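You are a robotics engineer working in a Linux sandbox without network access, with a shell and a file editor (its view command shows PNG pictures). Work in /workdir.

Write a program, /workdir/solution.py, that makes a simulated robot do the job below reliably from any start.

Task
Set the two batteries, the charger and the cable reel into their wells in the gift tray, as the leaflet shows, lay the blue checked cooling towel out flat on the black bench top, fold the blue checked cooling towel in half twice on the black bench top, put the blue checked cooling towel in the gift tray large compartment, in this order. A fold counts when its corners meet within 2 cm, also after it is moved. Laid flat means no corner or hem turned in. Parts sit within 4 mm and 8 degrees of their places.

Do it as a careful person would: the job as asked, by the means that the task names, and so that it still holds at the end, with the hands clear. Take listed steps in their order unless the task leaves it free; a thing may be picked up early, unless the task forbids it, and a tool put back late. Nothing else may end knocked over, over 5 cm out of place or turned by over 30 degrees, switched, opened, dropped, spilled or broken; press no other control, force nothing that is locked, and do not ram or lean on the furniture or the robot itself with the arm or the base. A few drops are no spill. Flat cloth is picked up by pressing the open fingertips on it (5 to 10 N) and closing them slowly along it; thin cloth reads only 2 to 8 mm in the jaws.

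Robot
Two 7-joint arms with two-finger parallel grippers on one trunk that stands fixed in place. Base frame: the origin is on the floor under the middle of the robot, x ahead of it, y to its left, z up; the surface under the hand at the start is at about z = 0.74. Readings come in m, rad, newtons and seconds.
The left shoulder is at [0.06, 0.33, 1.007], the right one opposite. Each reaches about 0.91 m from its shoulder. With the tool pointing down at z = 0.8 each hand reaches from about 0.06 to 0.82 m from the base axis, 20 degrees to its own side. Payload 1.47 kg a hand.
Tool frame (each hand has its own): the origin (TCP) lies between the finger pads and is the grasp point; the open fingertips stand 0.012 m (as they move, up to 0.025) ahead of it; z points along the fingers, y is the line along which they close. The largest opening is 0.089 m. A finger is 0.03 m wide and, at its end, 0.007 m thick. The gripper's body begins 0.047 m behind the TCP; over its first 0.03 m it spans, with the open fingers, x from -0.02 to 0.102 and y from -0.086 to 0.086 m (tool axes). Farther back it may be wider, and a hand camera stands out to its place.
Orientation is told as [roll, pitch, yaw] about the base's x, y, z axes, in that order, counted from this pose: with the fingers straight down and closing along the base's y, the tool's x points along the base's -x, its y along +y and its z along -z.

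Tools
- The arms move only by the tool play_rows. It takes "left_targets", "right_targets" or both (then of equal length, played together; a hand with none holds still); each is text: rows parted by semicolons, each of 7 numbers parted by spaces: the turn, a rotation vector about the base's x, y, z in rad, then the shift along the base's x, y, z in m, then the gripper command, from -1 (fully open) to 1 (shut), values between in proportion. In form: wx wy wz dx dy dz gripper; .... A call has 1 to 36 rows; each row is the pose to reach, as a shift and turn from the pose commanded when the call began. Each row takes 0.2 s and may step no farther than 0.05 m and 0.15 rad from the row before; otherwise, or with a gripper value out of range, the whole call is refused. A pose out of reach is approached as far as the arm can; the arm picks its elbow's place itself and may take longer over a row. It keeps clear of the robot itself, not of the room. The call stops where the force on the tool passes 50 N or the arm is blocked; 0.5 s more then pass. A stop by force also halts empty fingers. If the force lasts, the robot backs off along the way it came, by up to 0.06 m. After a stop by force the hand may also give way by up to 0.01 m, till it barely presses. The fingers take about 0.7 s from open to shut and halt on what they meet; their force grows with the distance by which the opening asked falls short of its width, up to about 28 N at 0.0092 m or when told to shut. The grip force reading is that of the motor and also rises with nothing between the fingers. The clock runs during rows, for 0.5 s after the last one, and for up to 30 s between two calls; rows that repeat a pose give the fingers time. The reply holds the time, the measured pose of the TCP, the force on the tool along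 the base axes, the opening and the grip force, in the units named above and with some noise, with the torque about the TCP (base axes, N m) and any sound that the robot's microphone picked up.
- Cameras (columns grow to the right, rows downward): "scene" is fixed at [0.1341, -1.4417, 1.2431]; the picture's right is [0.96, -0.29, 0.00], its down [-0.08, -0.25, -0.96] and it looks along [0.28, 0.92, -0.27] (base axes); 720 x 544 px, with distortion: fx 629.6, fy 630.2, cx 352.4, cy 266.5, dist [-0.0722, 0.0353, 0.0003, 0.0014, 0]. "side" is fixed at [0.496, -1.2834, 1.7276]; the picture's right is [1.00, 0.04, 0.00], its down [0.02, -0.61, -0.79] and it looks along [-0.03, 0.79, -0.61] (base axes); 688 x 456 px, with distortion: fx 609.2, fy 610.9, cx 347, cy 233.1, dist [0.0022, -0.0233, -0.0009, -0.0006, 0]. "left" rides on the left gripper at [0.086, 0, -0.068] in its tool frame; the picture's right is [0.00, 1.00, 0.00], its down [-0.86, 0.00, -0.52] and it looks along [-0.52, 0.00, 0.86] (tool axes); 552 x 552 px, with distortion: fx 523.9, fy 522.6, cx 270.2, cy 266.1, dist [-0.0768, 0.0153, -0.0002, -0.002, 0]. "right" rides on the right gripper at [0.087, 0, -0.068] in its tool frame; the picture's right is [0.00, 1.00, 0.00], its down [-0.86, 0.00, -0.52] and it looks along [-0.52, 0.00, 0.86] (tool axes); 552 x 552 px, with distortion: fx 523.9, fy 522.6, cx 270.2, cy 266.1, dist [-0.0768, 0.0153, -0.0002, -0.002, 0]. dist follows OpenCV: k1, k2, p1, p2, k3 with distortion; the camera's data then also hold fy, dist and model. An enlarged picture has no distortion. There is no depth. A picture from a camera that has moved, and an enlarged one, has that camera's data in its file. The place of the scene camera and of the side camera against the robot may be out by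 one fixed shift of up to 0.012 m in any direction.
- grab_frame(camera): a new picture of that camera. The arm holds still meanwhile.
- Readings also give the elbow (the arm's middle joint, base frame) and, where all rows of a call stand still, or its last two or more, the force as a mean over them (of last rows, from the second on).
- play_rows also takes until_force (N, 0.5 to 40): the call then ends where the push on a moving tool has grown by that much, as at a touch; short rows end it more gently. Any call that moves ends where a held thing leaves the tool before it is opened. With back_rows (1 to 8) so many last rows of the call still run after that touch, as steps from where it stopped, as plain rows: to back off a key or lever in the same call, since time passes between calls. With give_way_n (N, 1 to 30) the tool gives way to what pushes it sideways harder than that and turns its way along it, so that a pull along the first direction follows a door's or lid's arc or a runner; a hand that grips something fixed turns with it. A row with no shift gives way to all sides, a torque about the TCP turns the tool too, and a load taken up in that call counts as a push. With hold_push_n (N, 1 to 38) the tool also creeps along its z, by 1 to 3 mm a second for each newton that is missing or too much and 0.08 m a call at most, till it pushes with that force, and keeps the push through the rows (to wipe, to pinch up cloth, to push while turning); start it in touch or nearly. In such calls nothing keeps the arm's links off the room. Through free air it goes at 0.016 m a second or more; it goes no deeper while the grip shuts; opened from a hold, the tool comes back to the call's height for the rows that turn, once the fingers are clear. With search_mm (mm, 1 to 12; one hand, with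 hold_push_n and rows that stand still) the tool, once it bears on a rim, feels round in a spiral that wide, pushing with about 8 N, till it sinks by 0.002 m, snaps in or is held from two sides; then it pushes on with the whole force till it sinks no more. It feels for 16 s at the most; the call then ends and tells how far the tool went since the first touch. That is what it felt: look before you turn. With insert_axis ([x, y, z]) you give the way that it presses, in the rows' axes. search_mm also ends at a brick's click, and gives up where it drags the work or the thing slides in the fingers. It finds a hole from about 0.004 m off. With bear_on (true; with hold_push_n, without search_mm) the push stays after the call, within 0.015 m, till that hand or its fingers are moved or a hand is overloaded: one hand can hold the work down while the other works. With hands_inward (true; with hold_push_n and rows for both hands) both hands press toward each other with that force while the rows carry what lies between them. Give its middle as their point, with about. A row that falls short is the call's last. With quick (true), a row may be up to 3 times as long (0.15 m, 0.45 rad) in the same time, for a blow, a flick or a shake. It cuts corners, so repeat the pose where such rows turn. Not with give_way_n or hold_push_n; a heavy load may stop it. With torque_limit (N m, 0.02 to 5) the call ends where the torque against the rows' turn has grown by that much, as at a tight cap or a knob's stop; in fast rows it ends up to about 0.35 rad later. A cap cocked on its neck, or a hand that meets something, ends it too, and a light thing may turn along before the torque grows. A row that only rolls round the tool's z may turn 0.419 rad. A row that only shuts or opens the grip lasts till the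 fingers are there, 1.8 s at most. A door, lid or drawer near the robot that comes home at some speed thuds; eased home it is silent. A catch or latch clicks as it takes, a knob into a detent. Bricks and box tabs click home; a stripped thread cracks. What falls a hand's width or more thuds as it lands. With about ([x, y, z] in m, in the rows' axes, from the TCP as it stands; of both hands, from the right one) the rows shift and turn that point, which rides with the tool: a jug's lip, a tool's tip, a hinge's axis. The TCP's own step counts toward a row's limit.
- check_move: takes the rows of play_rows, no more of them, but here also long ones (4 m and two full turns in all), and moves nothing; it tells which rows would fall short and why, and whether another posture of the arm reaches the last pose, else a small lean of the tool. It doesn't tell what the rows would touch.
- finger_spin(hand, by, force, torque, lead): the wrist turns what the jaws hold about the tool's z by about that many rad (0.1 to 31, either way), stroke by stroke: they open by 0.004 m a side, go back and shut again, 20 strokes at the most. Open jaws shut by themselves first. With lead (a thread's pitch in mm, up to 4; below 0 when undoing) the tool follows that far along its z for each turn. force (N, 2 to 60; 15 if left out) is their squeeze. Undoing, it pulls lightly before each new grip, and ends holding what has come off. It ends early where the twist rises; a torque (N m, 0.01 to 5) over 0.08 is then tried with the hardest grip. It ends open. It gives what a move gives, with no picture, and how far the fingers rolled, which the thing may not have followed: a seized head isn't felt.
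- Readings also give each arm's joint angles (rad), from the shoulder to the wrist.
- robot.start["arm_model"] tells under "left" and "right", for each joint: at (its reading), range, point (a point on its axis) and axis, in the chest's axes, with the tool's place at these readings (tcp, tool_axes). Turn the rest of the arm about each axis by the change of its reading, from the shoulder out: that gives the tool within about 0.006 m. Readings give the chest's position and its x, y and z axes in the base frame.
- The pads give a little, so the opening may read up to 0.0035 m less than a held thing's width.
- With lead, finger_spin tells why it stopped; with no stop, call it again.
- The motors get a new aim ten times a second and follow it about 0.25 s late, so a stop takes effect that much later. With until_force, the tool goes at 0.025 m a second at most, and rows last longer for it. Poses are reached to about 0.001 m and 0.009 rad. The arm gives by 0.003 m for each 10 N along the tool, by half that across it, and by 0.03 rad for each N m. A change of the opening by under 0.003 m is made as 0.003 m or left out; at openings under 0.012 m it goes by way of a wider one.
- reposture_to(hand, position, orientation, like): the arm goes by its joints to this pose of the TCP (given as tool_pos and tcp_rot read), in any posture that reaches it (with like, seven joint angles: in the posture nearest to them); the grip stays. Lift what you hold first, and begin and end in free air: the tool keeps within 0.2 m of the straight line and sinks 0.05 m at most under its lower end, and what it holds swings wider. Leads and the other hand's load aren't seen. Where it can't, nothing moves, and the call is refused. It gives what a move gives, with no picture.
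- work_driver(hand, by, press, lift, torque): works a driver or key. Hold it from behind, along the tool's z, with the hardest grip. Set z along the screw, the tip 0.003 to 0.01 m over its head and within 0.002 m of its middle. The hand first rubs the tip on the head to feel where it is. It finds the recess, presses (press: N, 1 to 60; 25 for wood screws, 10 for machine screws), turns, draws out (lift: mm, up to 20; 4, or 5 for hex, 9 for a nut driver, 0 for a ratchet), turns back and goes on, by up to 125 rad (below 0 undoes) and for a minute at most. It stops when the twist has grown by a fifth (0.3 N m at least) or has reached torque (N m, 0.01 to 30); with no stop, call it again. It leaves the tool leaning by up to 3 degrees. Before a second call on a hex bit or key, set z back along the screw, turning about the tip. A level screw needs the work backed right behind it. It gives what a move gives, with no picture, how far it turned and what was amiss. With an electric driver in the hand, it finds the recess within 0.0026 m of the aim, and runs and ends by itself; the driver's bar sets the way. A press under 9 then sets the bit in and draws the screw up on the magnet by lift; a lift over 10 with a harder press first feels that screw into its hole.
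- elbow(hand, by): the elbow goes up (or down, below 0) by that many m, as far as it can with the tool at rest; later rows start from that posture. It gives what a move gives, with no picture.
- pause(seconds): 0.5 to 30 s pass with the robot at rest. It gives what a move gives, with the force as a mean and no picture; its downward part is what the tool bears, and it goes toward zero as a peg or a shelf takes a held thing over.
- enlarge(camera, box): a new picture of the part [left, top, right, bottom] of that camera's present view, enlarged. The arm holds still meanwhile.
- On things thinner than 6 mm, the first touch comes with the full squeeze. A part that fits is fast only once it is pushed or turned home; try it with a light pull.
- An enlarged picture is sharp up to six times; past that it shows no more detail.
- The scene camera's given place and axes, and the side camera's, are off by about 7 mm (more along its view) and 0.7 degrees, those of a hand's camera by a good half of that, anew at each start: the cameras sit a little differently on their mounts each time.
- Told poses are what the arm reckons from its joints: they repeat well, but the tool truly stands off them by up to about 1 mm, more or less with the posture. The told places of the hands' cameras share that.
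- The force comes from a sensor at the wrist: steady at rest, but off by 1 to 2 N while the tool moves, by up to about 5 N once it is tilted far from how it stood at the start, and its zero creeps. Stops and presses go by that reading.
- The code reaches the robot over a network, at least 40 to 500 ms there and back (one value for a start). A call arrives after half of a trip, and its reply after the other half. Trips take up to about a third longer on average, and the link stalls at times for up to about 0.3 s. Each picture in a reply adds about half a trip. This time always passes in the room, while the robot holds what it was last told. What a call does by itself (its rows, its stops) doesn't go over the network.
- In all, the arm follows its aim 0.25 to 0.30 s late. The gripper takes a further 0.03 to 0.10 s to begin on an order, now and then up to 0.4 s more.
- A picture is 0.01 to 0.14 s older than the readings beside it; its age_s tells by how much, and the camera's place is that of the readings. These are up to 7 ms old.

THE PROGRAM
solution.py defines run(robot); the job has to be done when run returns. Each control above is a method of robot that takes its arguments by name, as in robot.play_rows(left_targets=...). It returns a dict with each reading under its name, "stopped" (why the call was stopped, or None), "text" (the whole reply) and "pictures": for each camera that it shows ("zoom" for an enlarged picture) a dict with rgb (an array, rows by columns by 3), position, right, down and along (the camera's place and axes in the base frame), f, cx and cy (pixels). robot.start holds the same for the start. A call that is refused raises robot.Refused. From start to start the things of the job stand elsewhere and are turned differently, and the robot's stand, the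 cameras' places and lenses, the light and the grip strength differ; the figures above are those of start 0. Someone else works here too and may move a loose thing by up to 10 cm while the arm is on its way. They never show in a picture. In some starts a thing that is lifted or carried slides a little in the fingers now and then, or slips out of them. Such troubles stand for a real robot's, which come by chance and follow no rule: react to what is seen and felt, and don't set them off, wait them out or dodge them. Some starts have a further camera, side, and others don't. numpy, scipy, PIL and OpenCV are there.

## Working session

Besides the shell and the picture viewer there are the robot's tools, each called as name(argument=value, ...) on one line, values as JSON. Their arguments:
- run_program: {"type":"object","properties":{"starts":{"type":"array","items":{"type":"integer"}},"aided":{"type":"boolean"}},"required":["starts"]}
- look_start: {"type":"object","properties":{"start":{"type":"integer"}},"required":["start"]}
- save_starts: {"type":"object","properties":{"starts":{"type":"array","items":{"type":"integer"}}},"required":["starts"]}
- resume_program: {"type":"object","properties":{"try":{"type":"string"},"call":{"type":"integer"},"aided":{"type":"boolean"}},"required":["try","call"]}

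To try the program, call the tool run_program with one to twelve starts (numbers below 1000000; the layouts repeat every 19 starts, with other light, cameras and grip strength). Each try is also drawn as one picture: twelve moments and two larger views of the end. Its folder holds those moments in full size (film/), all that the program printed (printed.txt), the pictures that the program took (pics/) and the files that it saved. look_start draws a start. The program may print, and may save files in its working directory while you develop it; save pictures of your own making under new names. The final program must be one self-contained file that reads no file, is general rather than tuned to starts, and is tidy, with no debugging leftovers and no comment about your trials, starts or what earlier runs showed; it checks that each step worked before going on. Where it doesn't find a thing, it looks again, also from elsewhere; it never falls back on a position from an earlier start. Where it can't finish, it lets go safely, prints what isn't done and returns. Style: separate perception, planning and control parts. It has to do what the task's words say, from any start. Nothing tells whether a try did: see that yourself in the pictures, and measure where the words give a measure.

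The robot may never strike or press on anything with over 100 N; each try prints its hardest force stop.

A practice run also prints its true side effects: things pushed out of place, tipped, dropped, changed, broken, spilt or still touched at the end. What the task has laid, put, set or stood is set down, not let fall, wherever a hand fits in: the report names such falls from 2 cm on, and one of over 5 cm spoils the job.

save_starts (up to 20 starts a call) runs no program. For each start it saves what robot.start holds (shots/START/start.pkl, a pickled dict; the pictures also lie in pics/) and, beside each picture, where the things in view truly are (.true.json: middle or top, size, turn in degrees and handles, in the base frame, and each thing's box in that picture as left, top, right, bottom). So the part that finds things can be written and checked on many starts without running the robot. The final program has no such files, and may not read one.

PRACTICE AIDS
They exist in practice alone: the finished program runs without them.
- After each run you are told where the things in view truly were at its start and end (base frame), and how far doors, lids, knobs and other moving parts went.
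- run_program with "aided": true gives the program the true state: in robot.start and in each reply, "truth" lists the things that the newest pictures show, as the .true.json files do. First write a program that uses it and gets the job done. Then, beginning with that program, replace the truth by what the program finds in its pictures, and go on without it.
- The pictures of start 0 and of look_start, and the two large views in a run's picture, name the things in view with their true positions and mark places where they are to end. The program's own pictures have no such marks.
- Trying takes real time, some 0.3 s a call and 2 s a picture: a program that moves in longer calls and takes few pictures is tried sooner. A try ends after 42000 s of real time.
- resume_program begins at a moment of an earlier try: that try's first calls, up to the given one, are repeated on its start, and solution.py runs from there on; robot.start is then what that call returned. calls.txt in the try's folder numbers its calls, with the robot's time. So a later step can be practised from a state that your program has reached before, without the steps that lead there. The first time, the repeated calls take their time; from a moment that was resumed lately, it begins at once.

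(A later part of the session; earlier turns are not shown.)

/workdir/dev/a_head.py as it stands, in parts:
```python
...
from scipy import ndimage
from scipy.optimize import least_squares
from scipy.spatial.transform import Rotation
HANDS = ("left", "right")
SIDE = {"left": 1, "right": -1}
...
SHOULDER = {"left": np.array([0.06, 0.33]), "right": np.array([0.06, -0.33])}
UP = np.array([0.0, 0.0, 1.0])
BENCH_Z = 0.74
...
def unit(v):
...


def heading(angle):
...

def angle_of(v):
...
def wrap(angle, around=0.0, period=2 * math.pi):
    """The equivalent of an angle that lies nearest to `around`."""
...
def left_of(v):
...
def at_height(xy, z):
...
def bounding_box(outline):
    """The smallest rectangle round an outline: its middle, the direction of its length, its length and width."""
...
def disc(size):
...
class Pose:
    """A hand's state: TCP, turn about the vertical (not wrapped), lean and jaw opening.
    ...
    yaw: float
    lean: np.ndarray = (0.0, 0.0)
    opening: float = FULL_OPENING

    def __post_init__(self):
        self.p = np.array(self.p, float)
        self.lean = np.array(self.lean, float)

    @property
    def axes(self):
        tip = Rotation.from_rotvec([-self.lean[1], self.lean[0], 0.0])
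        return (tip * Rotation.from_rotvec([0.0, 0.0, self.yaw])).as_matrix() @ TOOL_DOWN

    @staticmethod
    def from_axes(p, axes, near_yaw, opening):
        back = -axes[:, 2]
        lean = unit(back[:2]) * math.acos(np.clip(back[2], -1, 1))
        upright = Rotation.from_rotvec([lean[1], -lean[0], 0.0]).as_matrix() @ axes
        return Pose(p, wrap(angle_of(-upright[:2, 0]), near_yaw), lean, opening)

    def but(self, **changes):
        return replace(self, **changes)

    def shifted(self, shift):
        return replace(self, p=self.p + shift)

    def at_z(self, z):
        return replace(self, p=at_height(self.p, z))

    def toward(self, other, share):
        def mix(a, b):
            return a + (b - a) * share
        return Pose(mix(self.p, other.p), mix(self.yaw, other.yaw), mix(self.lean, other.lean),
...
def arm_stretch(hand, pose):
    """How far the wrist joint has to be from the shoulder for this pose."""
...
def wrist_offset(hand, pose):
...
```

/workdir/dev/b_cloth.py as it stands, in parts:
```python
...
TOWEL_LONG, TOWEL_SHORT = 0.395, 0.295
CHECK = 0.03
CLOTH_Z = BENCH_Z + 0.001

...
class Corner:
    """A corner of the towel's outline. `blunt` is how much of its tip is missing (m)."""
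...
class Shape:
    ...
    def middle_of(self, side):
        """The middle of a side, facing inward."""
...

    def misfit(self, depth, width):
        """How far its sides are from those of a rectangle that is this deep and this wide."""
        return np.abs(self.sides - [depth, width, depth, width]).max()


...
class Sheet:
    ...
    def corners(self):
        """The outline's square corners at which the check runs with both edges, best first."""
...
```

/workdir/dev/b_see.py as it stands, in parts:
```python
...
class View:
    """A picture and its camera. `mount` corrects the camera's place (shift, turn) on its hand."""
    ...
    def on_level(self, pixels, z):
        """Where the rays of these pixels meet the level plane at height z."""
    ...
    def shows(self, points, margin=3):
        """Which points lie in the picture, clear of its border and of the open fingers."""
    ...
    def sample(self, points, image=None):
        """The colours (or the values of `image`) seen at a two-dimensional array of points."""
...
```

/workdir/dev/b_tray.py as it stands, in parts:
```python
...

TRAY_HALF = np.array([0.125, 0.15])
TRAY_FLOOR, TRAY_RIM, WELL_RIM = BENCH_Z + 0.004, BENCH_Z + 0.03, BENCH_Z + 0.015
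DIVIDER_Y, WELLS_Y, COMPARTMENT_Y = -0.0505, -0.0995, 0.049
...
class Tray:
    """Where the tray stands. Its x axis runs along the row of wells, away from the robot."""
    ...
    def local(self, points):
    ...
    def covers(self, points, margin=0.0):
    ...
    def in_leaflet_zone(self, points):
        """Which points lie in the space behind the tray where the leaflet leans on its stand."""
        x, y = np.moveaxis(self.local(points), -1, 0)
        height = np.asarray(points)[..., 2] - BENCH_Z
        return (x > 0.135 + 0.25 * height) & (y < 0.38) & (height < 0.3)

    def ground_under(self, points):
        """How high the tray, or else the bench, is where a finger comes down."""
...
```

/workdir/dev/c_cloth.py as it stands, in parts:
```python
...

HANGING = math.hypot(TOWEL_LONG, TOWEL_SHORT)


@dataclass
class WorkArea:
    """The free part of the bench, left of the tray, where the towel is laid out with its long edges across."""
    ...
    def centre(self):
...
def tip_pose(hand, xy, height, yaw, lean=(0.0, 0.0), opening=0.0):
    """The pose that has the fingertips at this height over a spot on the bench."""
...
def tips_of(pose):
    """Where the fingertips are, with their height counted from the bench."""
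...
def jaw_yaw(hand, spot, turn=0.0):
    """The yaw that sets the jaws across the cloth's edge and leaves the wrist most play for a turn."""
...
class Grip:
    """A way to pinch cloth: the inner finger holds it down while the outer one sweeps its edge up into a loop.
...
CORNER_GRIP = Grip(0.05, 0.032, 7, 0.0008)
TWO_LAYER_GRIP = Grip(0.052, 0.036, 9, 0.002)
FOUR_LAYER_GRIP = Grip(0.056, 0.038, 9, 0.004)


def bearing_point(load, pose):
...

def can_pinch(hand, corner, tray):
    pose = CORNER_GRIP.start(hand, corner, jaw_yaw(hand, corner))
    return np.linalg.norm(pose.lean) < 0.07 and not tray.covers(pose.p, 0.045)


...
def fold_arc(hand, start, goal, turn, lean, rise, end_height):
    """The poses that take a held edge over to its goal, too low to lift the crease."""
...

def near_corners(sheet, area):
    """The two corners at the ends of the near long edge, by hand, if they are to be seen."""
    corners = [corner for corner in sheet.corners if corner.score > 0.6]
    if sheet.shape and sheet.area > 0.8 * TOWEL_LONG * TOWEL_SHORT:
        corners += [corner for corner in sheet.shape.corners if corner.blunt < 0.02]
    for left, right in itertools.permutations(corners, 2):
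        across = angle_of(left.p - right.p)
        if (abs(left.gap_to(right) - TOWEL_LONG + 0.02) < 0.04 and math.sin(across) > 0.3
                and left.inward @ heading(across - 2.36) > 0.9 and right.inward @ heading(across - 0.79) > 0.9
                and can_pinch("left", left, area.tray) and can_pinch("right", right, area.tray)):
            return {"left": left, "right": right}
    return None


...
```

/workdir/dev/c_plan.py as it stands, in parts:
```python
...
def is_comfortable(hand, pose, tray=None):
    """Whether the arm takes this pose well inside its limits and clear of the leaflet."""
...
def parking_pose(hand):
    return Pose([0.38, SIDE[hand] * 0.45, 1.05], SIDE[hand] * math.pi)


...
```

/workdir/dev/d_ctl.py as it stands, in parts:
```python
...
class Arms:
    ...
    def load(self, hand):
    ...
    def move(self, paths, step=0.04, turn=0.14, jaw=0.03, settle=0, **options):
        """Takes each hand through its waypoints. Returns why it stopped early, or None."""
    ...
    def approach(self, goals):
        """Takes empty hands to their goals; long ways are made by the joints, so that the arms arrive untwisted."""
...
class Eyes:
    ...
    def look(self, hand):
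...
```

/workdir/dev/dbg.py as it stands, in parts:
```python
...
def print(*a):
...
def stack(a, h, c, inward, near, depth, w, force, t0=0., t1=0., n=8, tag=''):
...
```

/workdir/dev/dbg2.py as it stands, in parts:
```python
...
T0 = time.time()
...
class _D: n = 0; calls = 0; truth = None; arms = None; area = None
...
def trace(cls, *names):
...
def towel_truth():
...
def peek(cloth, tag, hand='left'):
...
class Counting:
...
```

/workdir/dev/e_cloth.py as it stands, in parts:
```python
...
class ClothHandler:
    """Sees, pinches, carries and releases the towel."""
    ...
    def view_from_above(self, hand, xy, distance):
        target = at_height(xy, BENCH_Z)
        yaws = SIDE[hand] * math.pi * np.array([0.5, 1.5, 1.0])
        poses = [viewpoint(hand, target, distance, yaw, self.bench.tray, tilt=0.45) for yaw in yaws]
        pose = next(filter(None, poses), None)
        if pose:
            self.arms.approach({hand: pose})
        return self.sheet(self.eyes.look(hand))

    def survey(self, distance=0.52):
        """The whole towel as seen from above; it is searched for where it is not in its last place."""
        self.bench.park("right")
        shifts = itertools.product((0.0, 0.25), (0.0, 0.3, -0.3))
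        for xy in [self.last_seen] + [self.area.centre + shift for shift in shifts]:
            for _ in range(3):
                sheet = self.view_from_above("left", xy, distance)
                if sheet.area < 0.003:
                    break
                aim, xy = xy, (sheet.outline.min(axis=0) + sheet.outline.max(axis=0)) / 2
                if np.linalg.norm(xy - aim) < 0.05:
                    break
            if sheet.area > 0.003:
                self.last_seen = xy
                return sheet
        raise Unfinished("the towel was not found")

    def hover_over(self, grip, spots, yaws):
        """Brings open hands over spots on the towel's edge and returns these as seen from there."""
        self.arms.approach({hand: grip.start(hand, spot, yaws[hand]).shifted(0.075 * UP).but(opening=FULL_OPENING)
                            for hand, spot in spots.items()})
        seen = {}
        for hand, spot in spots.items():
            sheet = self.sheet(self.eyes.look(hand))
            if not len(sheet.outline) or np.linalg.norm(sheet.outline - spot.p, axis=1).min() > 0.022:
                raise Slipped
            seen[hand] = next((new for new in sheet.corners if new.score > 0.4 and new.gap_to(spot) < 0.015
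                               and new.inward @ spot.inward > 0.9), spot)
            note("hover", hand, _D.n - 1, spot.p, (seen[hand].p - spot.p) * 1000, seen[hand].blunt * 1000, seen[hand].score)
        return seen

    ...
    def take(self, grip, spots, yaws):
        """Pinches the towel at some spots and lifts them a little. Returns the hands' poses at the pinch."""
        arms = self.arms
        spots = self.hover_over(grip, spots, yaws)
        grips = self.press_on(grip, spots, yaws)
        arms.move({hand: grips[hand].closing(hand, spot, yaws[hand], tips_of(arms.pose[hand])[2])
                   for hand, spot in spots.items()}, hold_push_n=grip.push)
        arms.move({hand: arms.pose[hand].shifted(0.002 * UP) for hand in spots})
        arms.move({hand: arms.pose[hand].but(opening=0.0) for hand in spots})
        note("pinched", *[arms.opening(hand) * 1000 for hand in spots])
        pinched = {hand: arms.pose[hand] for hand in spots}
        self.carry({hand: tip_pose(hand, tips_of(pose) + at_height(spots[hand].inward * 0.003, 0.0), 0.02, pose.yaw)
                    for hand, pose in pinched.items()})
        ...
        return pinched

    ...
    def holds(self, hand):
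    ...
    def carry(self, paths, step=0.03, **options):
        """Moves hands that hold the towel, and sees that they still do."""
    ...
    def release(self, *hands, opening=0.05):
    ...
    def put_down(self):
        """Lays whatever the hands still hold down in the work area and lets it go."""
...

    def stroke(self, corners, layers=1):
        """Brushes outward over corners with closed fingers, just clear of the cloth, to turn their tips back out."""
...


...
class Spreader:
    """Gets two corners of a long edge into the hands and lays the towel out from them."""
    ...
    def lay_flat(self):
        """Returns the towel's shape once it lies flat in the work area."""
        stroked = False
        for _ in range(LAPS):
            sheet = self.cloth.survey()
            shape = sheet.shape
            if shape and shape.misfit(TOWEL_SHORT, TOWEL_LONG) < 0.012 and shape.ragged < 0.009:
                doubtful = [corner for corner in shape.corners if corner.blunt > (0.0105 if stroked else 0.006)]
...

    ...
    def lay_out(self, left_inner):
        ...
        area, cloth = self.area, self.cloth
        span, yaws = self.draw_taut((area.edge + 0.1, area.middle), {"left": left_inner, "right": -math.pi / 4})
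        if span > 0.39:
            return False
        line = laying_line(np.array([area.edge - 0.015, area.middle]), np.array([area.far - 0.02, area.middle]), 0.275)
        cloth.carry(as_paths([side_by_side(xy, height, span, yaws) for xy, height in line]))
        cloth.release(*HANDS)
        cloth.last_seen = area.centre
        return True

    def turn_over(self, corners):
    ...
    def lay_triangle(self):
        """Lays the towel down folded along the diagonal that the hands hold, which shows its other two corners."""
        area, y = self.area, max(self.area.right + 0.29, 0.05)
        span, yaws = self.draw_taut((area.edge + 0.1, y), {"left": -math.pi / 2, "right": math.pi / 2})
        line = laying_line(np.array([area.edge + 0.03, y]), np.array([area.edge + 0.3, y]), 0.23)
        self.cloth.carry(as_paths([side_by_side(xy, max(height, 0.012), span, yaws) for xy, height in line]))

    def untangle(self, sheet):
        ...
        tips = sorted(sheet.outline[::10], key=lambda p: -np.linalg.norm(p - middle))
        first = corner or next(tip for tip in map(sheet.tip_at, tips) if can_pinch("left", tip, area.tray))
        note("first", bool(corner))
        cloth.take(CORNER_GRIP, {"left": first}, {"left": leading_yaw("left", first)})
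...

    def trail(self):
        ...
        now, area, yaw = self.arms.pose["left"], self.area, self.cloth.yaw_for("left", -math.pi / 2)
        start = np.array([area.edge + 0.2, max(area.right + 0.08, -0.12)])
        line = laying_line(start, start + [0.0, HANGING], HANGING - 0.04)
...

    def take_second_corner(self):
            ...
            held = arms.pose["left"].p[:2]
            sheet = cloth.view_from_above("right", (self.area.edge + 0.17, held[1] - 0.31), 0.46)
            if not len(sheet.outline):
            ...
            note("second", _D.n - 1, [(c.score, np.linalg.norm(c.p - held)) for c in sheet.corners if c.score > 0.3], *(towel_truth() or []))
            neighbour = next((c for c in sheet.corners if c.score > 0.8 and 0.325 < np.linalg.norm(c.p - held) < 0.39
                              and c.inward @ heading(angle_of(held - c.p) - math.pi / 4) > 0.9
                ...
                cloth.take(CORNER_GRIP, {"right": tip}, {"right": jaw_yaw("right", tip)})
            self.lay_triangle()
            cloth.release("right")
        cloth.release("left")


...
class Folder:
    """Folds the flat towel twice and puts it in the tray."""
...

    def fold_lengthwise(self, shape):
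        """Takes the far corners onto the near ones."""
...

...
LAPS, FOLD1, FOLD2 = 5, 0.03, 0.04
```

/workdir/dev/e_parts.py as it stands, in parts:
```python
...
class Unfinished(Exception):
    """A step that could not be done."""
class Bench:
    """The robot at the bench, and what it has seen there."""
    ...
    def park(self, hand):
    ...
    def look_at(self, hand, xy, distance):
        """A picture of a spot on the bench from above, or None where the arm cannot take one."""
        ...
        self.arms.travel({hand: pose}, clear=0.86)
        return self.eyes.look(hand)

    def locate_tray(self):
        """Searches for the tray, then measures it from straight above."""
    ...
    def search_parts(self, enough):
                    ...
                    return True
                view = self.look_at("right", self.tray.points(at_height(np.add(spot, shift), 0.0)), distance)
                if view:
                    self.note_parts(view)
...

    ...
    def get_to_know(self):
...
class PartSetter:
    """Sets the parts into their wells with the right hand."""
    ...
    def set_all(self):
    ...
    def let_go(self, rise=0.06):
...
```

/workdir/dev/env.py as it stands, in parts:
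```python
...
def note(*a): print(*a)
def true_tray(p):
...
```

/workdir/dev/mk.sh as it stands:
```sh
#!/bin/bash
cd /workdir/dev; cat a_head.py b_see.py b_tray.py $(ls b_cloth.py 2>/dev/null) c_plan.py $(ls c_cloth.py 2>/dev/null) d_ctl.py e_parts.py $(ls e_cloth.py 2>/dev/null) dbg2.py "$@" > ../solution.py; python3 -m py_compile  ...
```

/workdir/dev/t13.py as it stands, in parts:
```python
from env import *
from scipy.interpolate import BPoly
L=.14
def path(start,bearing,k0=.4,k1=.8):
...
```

View /workdir/v/a.jpg

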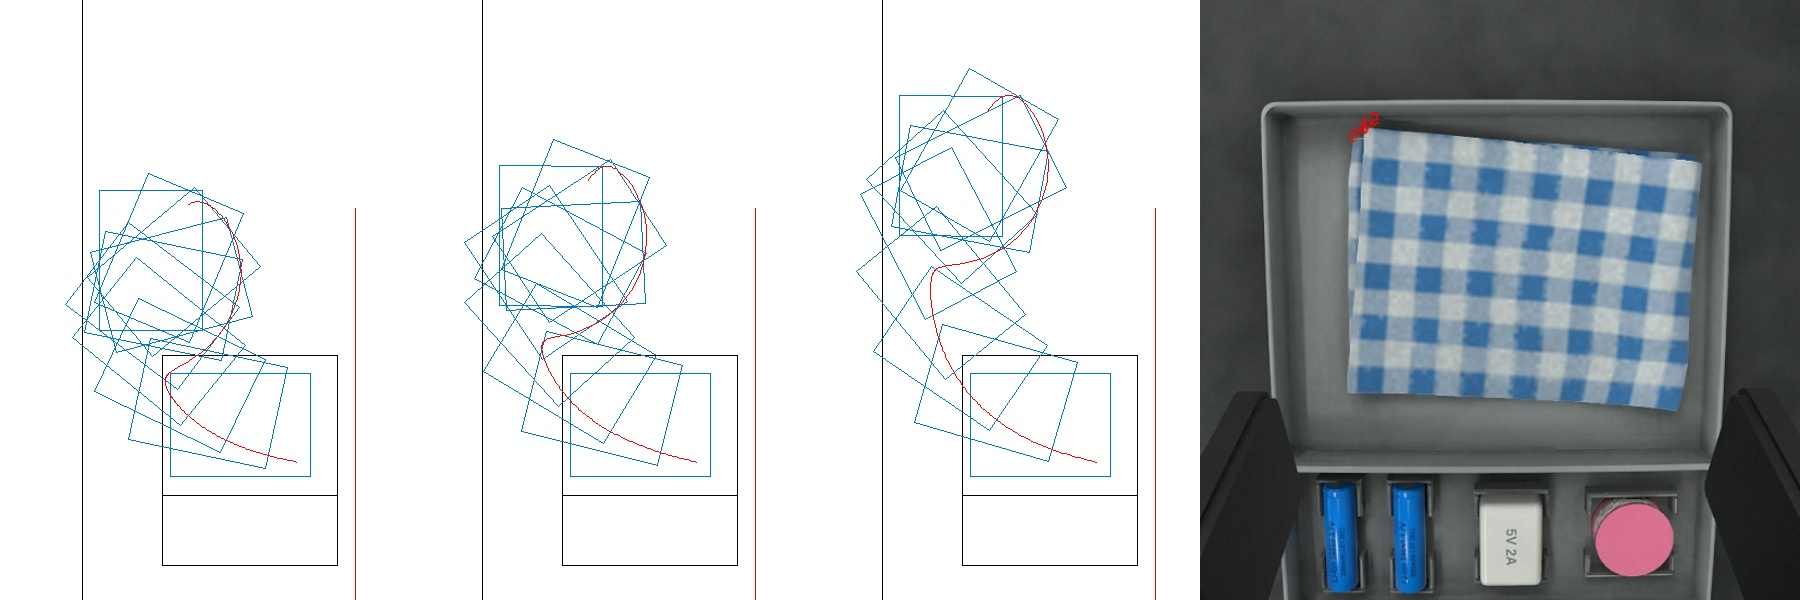

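```bash
cd /workdir/dev; mkdir -p old/v47; cp *.py old/v47/; python3 - <<'E'
import re
def sub(f,a,b,n=1):
    s=open(f).read(); assert s.count(a)>=1,(f,a); open(f,'w').write(s.replace(a,b) if n==0 else s.replace(a,b,n))
sub('a_head.py','from scipy.optimize','from scipy.interpolate import BPoly\nfrom scipy.optimize')
sub('b_tray.py','0.135 + 0.25 * height','0.135 + 0.5 * height')
sub('c_plan.py','Pose([0.38, SIDE[hand] * 0.45, 1.05]','Pose([0.32, SIDE[hand] * 0.58, 1.05]')
# ---- perception
sub('b_cloth.py','CHECK = 0.03\n','''FLAT, HALF, QUARTER = (TOWEL_SHORT, TOWEL_LONG), (0.148, TOWEL_LONG), (0.149, 0.2)  # depth and width on the bench
CHECK = 0.03
''')
sub('b_cloth.py','''    def misfit(self, depth, width):
        """How far its sides are from those of a rectangle that is this deep and this wide."""
        return np.abs(self.sides - [depth, width, depth, width]).max()
''','''    def is_like(self, size, slack=0.012):
        """Whether it is a neat rectangle of this depth and width."""
        return np.abs(self.sides - size * 2).max() < slack and self.ragged < 0.8 * slack
''')
open('b_cloth.py','a').write('''

def blue_cloth(view, tray):
    """Points on the towel's blue checks. Unlike a Sheet, this also holds on the light ground of the tray."""
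    cells = np.stack(np.meshgrid(np.arange(-150, 151), np.arange(-150, 151)), axis=-1)
    points = view.on_level(view.middle, BENCH_Z)[0] + 0.002 * cells
    points = np.dstack([points, np.full(points.shape[:2], TRAY_FLOOR + 0.005)])
    red, _, blue = np.moveaxis(view.sample(points, cv2.GaussianBlur(view.rgb, (0, 0), 1.2)), -1, 0)
    among_wells = tray.covers(points, 0.01) & (tray.local(points)[..., 1] < DIVIDER_Y - 0.004)
    mask = (blue - red > 0.1 * (blue + red + 40)) & view.shows(points) & ~among_wells & ~tray.in_leaflet_zone(points)
    mask = cv2.morphologyEx(mask.astype(np.uint8), cv2.MORPH_OPEN, disc(3))
    labels, count = ndimage.label(cv2.morphologyEx(mask, cv2.MORPH_CLOSE, disc(13)))
    return max((points[labels == label][:, :2] for label in range(1, count + 1)), key=len, default=np.zeros((0, 2)))


def is_folded_twice(cloth):
    if len(cloth) < 1000:
        return False
    _, _, length, width = bounding_box(cloth)
    return -0.025 < length - QUARTER[1] < 0.022 and -0.025 < width - QUARTER[0] < 0.022


def in_compartment(cloth, tray):
    return np.all(np.abs(tray.local(cloth) - [0.0, COMPARTMENT_Y]) < COMPARTMENT_HALF + 0.003)


def leading_corner(cloth, near):
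    """The corner of a folded towel that is nearest to a place, and the bearing of the diagonal toward it."""
    middle, lie, length, width = bounding_box(cloth)
    along, across = (way * np.sign(way @ (near - middle)) for way in (heading(lie), left_of(heading(lie))))
    diagonal = along * length + across * width
    return Corner(middle + diagonal / 2, -unit(along + across)), angle_of(diagonal)
''')
sub('b_tray.py','TRAY_HALF = np.array([0.125, 0.15])','TRAY_HALF, COMPARTMENT_HALF = np.array([0.125, 0.15]), np.array([0.122, 0.098])')
# ---- planning
s=open('c_cloth.py').read()
a=s.index('    @property\n    def far(self)'); b=s.index('    @property\n    def centre(self)')
s=s[:a]+'''    @property
    def near(self):
        return max(self.edge + 0.03, 0.26)

    @property
    def far(self):
        return self.near + TOWEL_SHORT

    @property
    def middle(self):
        """As far from the tray and the leaflet as the right arm's reach to the towel's corners and middle allows."""
        x, y = SHOULDER["right"]
        in_reach = min(y + aside + math.sqrt(max(0.68 ** 2 - (ahead - x) ** 2, 0.0))
                       for ahead, aside in ((self.far, TOWEL_LONG / 2), (self.near + TOWEL_SHORT / 2, 0.0)))
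        return max(np.clip(in_reach, self.right + 0.24, self.right + 0.35), 0.03)

'''+s[b:]
s=s.replace('''FOUR_LAYER_GRIP = Grip(0.056, 0.038, 9, 0.004)
''','''FOUR_LAYER_GRIP = Grip(0.056, 0.038, 9, 0.004)
PLEAT_GRIP = Grip(0.045, 0.0225, 7, 0.0)  # both fingers on the cloth: it takes the top layer only
''')
s=s.replace('''def can_pinch(hand, corner, tray):
    pose = CORNER_GRIP.start(hand, corner, jaw_yaw(hand, corner))
    return np.linalg.norm(pose.lean) < 0.07 and not tray.covers(pose.p, 0.045)
''','''def can_pinch(hand, spot, tray, grip=CORNER_GRIP):
    """Whether the hand reaches the spot upright, and its fingers find level ground there."""
    pose = grip.start(hand, spot, jaw_yaw(hand, spot))
    fingers = pose.p[:2] + np.array([[x, y] for x in np.linspace(-0.018, 0.018, 19) for y in np.linspace(-0.045, 0.045, 46)]
                                    ) @ np.array([left_of(spot.inward), spot.inward])
    return np.linalg.norm(pose.lean) < 0.13 and tray.ground_under(fingers).max() <= TRAY_FLOOR


def pleat_spot(cloth, tray):
    """A hand and a place well inside the towel's outline where it can pinch."""
    outline = np.float32(cv2.convexHull(np.float32(cloth)))
    for p in sorted(cloth[::23], key=lambda p: -cv2.pointPolygonTest(outline, tuple(p), True)):
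        for hand in sorted(HANDS, key=lambda hand: np.linalg.norm(p - SHOULDER[hand])):
            spot = Corner(p, heading(tray.yaw))
            if can_pinch(hand, spot, tray, PLEAT_GRIP):
                return hand, spot
    return None, None
''')
s=s.replace('''def near_corners(sheet, area):''','''def towing_path(hand, start, bearing, tray):
    """The poses that tow the folded towel by its closed corner into the large compartment.

    It follows like a trailer: its axle is steered along a curve that comes in over the tray's near left corner."""
    drawbar, final = 0.14, tray.yaw - math.atan2(*QUARTER)
    first = tips_of(start)[:2] - drawbar * heading(bearing)
    last = tray.points([0.067, -0.003, 0.0])[:2] - drawbar * heading(final)
    way = np.linalg.norm(last - first)
    knots = [first, first + 0.5 * way * heading(bearing), last - 0.85 * way * heading(final), last]
    curve, shares = BPoly(np.array(knots)[:, None], [0, 1]), np.linspace(0, 1, 600)
    bearings = np.unwrap([angle_of(tangent) for tangent in curve(shares, 1)])
    places = curve(shares) + drawbar * np.array([heading(angle) for angle in bearings])
    run = np.concatenate([[0.0], np.cumsum(np.linalg.norm(np.diff(places, axis=0), axis=1))])
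    poses = []
    for k in np.searchsorted(run, np.linspace(0, run[-1], 2 + round(run[-1] / 0.018))[1:] - 1e-9):
        left = run[-1] - run[k]
        off_tray = np.max(np.abs(tray.local(places[k])) - TRAY_HALF)
        height = min(np.interp(off_tray, [0.04, 0.12], [0.065, 0.04]), 0.03 + 0.35 * left, 0.025 + 0.7 * run[k])
        lean = 0.25 * min(1.0, run[k] / 0.07, 0.3 + left / 0.12) * heading(bearings[k])
        poses.append(tip_pose(hand, places[k], height, start.yaw + bearings[k] - bearings[0], lean))
    return poses


def near_corners(sheet, area):''')
open('c_cloth.py','w').write(s)
# ---- job
s=open('e_cloth.py').read()
a=s.index('    def survey(self'); b=s.index('    def hover_over(self')
s=s[:a]+'''    def survey(self, distance=0.52):
        """The whole towel as seen from above; it is searched for where it is not in its last place."""
        shifts = itertools.product((0.0, 0.25), (0.0, 0.3, -0.3))
        for xy in [self.last_seen] + [self.area.centre + shift for shift in shifts]:
            for _ in range(3):
                sheet = self.sheet(self.view_from_above(self.free_hand_for(xy), xy, distance))
                if sheet.area < 0.003:
                    break
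                aim, xy = xy, (sheet.outline.min(axis=0) + sheet.outline.max(axis=0)) / 2
                if np.linalg.norm(xy - aim) < 0.05:
                    break
            if sheet.area > 0.003:
                self.last_seen = xy
                return sheet
        raise Unfinished("the towel was not found")

    def free_hand_for(self, xy):
        """The hand that is nearer to a place, after the other has made room."""
        hand, other = HANDS if xy[1] > -0.09 else HANDS[::-1]
        self.bench.park(other)
        return hand

'''+s[b:]
s=s.replace('''        return self.sheet(self.eyes.look(hand))

    def survey''','''        return self.eyes.look(hand)

    def survey''')
s=s.replace('''sheet = cloth.view_from_above("right", (self.area.edge + 0.17, held[1] - 0.31), 0.46)''','''sheet = cloth.sheet(cloth.view_from_above("right", (self.area.near + 0.14, held[1] - 0.31), 0.46))''')
s=s.replace('''        """Pinches the towel at some spots and lifts them a little. Returns the hands' poses at the pinch."""
        arms = self.arms
        spots = self.hover_over(grip, spots, yaws)
        grips''','''        return self.pinch(grip, self.hover_over(grip, spots, yaws), yaws)

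    def pinch(self, grip, spots, yaws):
        """Pinches the towel at some spots and lifts them a little. Returns the hands' poses at the pinch."""
        arms = self.arms
        grips''')
s=s.replace('''    def stroke(self''','''    def let_go(self):
        """Lowers what the hands still hold to just above the bench or the tray, and releases it there."""
        for hand in (hand for hand in HANDS if self.arms.pose[hand].opening == 0):
            pose = self.arms.pose[hand]
            if self.holds(hand):
                self.arms.move({hand: pose.at_z(min(pose.p[2], 0.81 if self.area.tray.covers(pose.p, 0.05) else 0.785))})
            self.release(hand)

    def shake_out(self):
        """Hangs the towel from a pleat in its top layer, which undoes its folds, and lays it in the work area."""
        for _ in range(4):
            view = self.view_from_above(self.free_hand_for(self.last_seen), self.last_seen, 0.45)
            cloth = blue_cloth(view, self.area.tray)
            hand, spot = pleat_spot(cloth, self.area.tray) if len(cloth) > 500 else (None, None)
            if hand is None:
                return
            yaw = jaw_yaw(hand, spot)
            self.bench.park(HANDS[hand == "left"])
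            self.arms.approach({hand: PLEAT_GRIP.start(hand, spot, yaw).shifted(0.08 * UP)})
            try:
                self.pinch(PLEAT_GRIP, {hand: spot}, {hand: yaw})
                return self.put_down()
            except Slipped:
                self.let_go()

    def stroke(self''')
s=s.replace('for _ in range(LAPS):','for _ in range(16):')
s=s.replace('if shape and shape.misfit(TOWEL_SHORT, TOWEL_LONG) < 0.012 and shape.ragged < 0.009:','if shape and shape.is_like(FLAT):')
s=s.replace('(area.edge + 0.1, area.middle)','(area.near + 0.07, area.middle)').replace('area.edge - 0.015','area.near - 0.045')
s=s.replace('''        """Lays the towel down folded along the diagonal that the hands hold, which shows its other two corners."""''','''        """Lays the towel down folded along the diagonal that the hands hold, which shows its other two corners.

        False if what they hold is too short to be the diagonal."""''')
s=s.replace('(area.edge + 0.1, y)','(area.near + 0.07, y)').replace('np.array([area.edge + 0.03, y]), np.array([area.edge + 0.3, y])','np.array([area.near, y]), np.array([area.near + 0.27, y])')
s=s.replace('''span, yaws) for xy, height in line]))

    def untangle''','''span, yaws) for xy, height in line]))
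        self.cloth.last_seen = np.array([area.near + 0.17, y])
        return span > 0.34

    def untangle''')
s=s.replace('area.edge + 0.2, max','area.near + 0.17, max')
s=s.replace('''        first = corner or next(tip for tip in map(sheet.tip_at, tips) if can_pinch("left", tip, area.tray))
''','''        first = corner or next((tip for tip in map(sheet.tip_at, tips) if can_pinch("left", tip, area.tray)), None)
        if first is None or not sheet.sure.all() and area.tray.covers(sheet.outline, 0.02).any():
            return cloth.shake_out()
        cloth.bench.park("right")
''')
s=s.replace('if c.score > 0.8 and 0.325','if c.score > 0.6 and 0.325')
s=s.replace('''            self.lay_triangle()
            cloth.release("right")
''','''            diagonal = self.lay_triangle()
            cloth.release("right")
            if not diagonal:
                break
''')
a=s.index('    def fold_lengthwise')
s=s[:a]+'''    def fold_twice(self, shape):
        """Returns the shape of the folded towel, or None if a fold has gone wrong."""
        for fold, before, after in ((self.fold_lengthwise, FLAT, HALF), (self.fold_across, HALF, QUARTER)):
            for _ in range(4):
                note("==", fold.__name__)
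                try:
                    fold(shape)
                except Slipped:
                    self.cloth.let_go()
                shape = self.cloth.survey(0.45 if after is HALF else 0.4).shape
                if not shape or not shape.is_like(before):
                    break
            if not shape or not shape.is_like(after, 0.016):
                return None
        return shape

    def fold_lengthwise(self, shape):
        """Takes the far corners onto the near ones."""
        near_right, far_right, far_left, near_left = shape.corners
        spots, targets = {"left": far_left, "right": far_right}, {"left": near_left, "right": near_right}
        turns = {hand: -SIDE[hand] * math.pi / 2 for hand in HANDS}
        starts = self.cloth.take(CORNER_GRIP, spots, {hand: jaw_yaw(hand, spots[hand], turns[hand]) for hand in HANDS})
        short = 0.004 * shape.middle_of("near").inward
        self.cloth.carry({hand: fold_arc(hand, starts[hand], target.p + 0.03 * target.inward + short, turns[hand],
                                         np.zeros(2), 0.1, 0.012) for hand, target in targets.items()}, step=0.02)
        self.cloth.release(*HANDS, opening=0.04)
        peek(self.cloth, "released")
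        self.cloth.stroke(targets, layers=2)
        self.cloth.last_seen = (shape.points.mean(axis=0) + shape.middle_of("near").p) / 2

    def fold_across(self, shape):
        """Takes the left end, both layers of it, onto the right end."""
        spot, target = shape.middle_of("left"), shape.middle_of("right")
        start = self.cloth.take(TWO_LAYER_GRIP, {"left": spot}, {"left": jaw_yaw("left", spot)})["left"]
        turn = wrap(angle_of(-target.inward) - angle_of(spot.inward))
        self.cloth.carry({"left": fold_arc("left", start, target.p + 0.04 * target.inward, turn,
                                           -0.3 * target.inward, 0.09, 0.02)}, step=0.025)
        self.cloth.release("left", opening=0.04)
        self.cloth.last_seen = (shape.points.mean(axis=0) + target.p) / 2

    def put_in_tray(self, shape):
        """Tows the towel by its closed corner, where all layers hang together. True if it then lies folded in the tray."""
        cloth, bench, hand = self.cloth, self.cloth.bench, "right"
        bench.park("left")
        bench.locate_tray()
        tray = self.area.tray = bench.tray
        corner, bearing = shape.corners[2], angle_of(shape.points[2] - shape.points[0])
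        for _ in range(5):
            note("== tow", corner.p, bearing)
            try:
                turn = 2 * (tray.yaw - 1.0 - bearing) / 1.2
                yaws = {hand: jaw_yaw(hand, corner, turn)}
                if tray.covers(corner.p, 0.05):
                    self.arms.approach({hand: FOUR_LAYER_GRIP.start(hand, corner, yaws[hand]).shifted(0.075 * UP)})
                    start = cloth.pinch(FOUR_LAYER_GRIP, {hand: corner}, yaws)[hand]
                else:
                    start = cloth.take(FOUR_LAYER_GRIP, {hand: corner}, yaws)[hand]
                cloth.carry({hand: towing_path(hand, start, bearing, tray)}, step=0.025)
                cloth.release(hand, opening=0.04)
            except Slipped:
                cloth.let_go()
            grip = tips_of(self.arms.pose[hand])[:2]
            bearing += self.arms.pose[hand].yaw - yaws[hand]
            cloth.last_seen = grip - 0.1 * heading(bearing)
            seen = blue_cloth(cloth.view_from_above(hand, cloth.last_seen, 0.38), tray)
            note("packed", _D.n - 1, len(seen) and (bounding_box(seen), tray.local(seen).min(0), tray.local(seen).max(0)), *(towel_truth() or []))
            if not is_folded_twice(seen):
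                break
            if in_compartment(seen, tray):
                return True
            corner, bearing = leading_corner(seen, grip)
            if not can_pinch(hand, corner, tray, FOUR_LAYER_GRIP):
                break
        return False


# ---------------------------------------------------------------- the whole job

def pack_towel(bench):
    cloth = ClothHandler(bench)
    folder = Folder(cloth)
    for _ in range(4):
        folded = folder.fold_twice(Spreader(cloth).lay_flat())
        if folded and folder.put_in_tray(folded):
            return
        if folded or cloth.survey().area < 0.7 * TOWEL_LONG * TOWEL_SHORT:
            cloth.shake_out()
    raise Unfinished("the towel does not lie folded in the tray")


def run(robot):
    bench = Bench(robot)
    try:
        bench.get_to_know()
        PartSetter(bench).set_all()
        pack_towel(bench)
    except (Unfinished, robot.Refused) as trouble:
        print("Not done:", trouble)
    for hand in HANDS:
        bench.park(hand)
'''
open('e_cloth.py','w').write(s)
sub('d_ctl.py','''                view = self.look_at("right", self.tray.points(at_height(np.add(spot, shift), 0.0)), distance)
''','''                xy = self.tray.points(at_height(np.add(spot, shift), 0.0))
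                view = xy[1] < 0.3 and self.look_at("right", xy, distance)
''')
E
cat > x5.py <<'E'
_run = run
_ci = ClothHandler.__init__
def _init(s, b):
    _ci(s, b); note('edge', s.area.edge, s.area.middle, 'call', _D.calls); _D.area = s.area
    pickle.dump((b.tray.centre, b.tray.yaw, b.eyes.mount, s.area.edge), open('state.pkl', 'wb'))
ClothHandler.__init__ = _init
trace(ClothHandler, 'shake_out'); trace(Folder, 'put_in_tray')
def run(robot):
    _run(Counting(robot)); note('END', _D.arms.reading['clock'], time.time() - T0)
E
cat > t15.py <<'E'
from env import *
for tc,e in (((.46,-.19),.22),((.46,-.34),.22),((.51,-.19),.27),((.56,-.24),.32),((.56,-.49),.32),((.61,-.34),.37)):
    tray=Tray(np.array(tc),0.); a=WorkArea(e,tray); c=Corner(np.array([a.near+.148,a.middle]),unit([-1,-1])); b=.935
    y=jaw_yaw('right',c,2*(-1-b)/1.2); st=FOUR_LAYER_GRIP.start('right',c,y); P=towing_path('right',st,b,tray)
    rel=[p.yaw-angle_of(wrist_offset('right',p)) for p in P]
    print(tc,'mid %.3f'%(a.middle-tc[1]),st.lean,can_pinch('right',c,tray,FOUR_LAYER_GRIP),'yaw %.2f'%y,'rel %.2f %.2f'%(min(rel),max(rel)),len(P),'stretch %.3f'%max(arm_stretch('right',p) for p in P),'lean %.2f'%max(np.linalg.norm(p.lean) for p in P),all(is_comfortable('right',p,tray) for p in P[-8:]), P[-1].yaw-y)
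p=load(glob.glob('/workdir/runs/046*/snap_007*')[0]); v=View(p,p['mount']); tray=true_tray(p); c=blue_cloth(v,tray); print(len(c),bounding_box(c),is_folded_twice(c),in_compartment(c,tray),leading_corner(c,np.array([.63,-.49])),pleat_spot(c,tray))
E
python3 t15.py; ./mk.sh x5.py
```

```text
(0.46, -0.19) mid 0.445 [0.0449 0.0449] True yaw -0.79 rel -4.43 -1.82 43 stretch 0.628 lean 0.25 True -1.575293421318562
(0.46, -0.34) mid 0.500 [0.0449 0.0449] True yaw -0.79 rel -4.41 -1.74 48 stretch 0.621 lean 0.25 True -1.575293421318562
(0.51, -0.19) mid 0.419 [0.0449 0.0449] True yaw -0.79 rel -4.13 -1.77 40 stretch 0.625 lean 0.25 True -1.575293421318562
(0.56, -0.24) mid 0.431 [0.0449 0.0449] True yaw -0.79 rel -4.02 -1.67 41 stretch 0.626 lean 0.25 True -1.5752934213185616
(0.56, -0.49) mid 0.520 [0.0449 0.0449] True yaw -0.79 rel -3.85 -1.48 49 stretch 0.601 lean 0.25 True -1.5752934213185616
(0.61, -0.34) mid 0.451 [0.0449 0.0449] True yaw -0.79 rel -3.83 -1.54 43 stretch 0.627 lean 0.25 True -1.5752934213185616
6214 (array([ 0.5741, -0.435 ]), 3.0841847541837177, 0.19299191284179687, 0.14945449829101562) True True (Corner(p=array([ 0.6661, -0.5152]), inward=array([-0.6654,  0.7465]), blunt=0.0, score=0.0), -0.7163480614150212) ('right', Corner(p=array([ 0.5678, -0.4363]), inward=array([1., 0.]), blunt=0.0, score=0.0))Traceback (most recent call last):
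  File "<stdin>", line 321, in <module>
  File "<stdin>", line 3, in sub
AssertionError: ('d_ctl.py', '                view = self.look_at("right", self.tray.points(at_height(np.add(spot, shift), 0.0)), distance)\n')
```

```bash
cd /workdir/dev; cat > sub.py <<'E'
def sub(f,a,b,n=1):
    s=open(f).read(); assert s.count(a)>=1,(f,a); open(f,'w').write(s.replace(a,b) if n==0 else s.replace(a,b,n))
def between(f,a,b,new):
    s=open(f).read(); i=s.index(a); j=s.index(b,i) if b else len(s); open(f,'w').write(s[:i]+new+s[j:])
E
python3 - <<'E'
from sub import *
sub('e_parts.py','''                view = self.look_at("right", self.tray.points(at_height(np.add(spot, shift), 0.0)), distance)
''','''                xy = self.tray.points(at_height(np.add(spot, shift), 0.0))
                view = xy[1] < 0.3 and self.look_at("right", xy, distance)
''')
sub('c_cloth.py','HANGING = math.hypot(TOWEL_LONG, TOWEL_SHORT)\n','HANGING = math.hypot(TOWEL_LONG, TOWEL_SHORT)\nPACKED_BEARING = -math.atan2(*QUARTER)  # of the folded towel\'s diagonal toward its closed corner, in the tray\n')
sub('c_cloth.py','tray.yaw - math.atan2(*QUARTER)','tray.yaw + PACKED_BEARING')
sub('e_cloth.py','''                turn = 2 * (tray.yaw - 1.0 - bearing) / 1.2
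                yaws = {hand: jaw_yaw(hand, corner, turn)}
''','')
sub('e_cloth.py','''            note("== tow", corner.p, bearing)
''','''            note("== tow", corner.p, bearing)
            yaws = {hand: jaw_yaw(hand, corner, 1.5 * (tray.yaw + PACKED_BEARING - bearing))}
''')
E
./mk.sh x5.py; cat lg.sh
```

```text
#!/bin/bash
# lg.sh GLOB [exclude-regex]
for d in /workdir/runs/$1; do echo "== $(basename $d)"; (grep -q '^edge' $d/log.txt && sed -n '/^edge/,$p' $d/log.txt || cat $d/log.txt) | grep -v "${2:-^  span\|^hover}" | sed 's/\b0\.\([0-9]\)/.\1/g' | cut -c1-200; done
```

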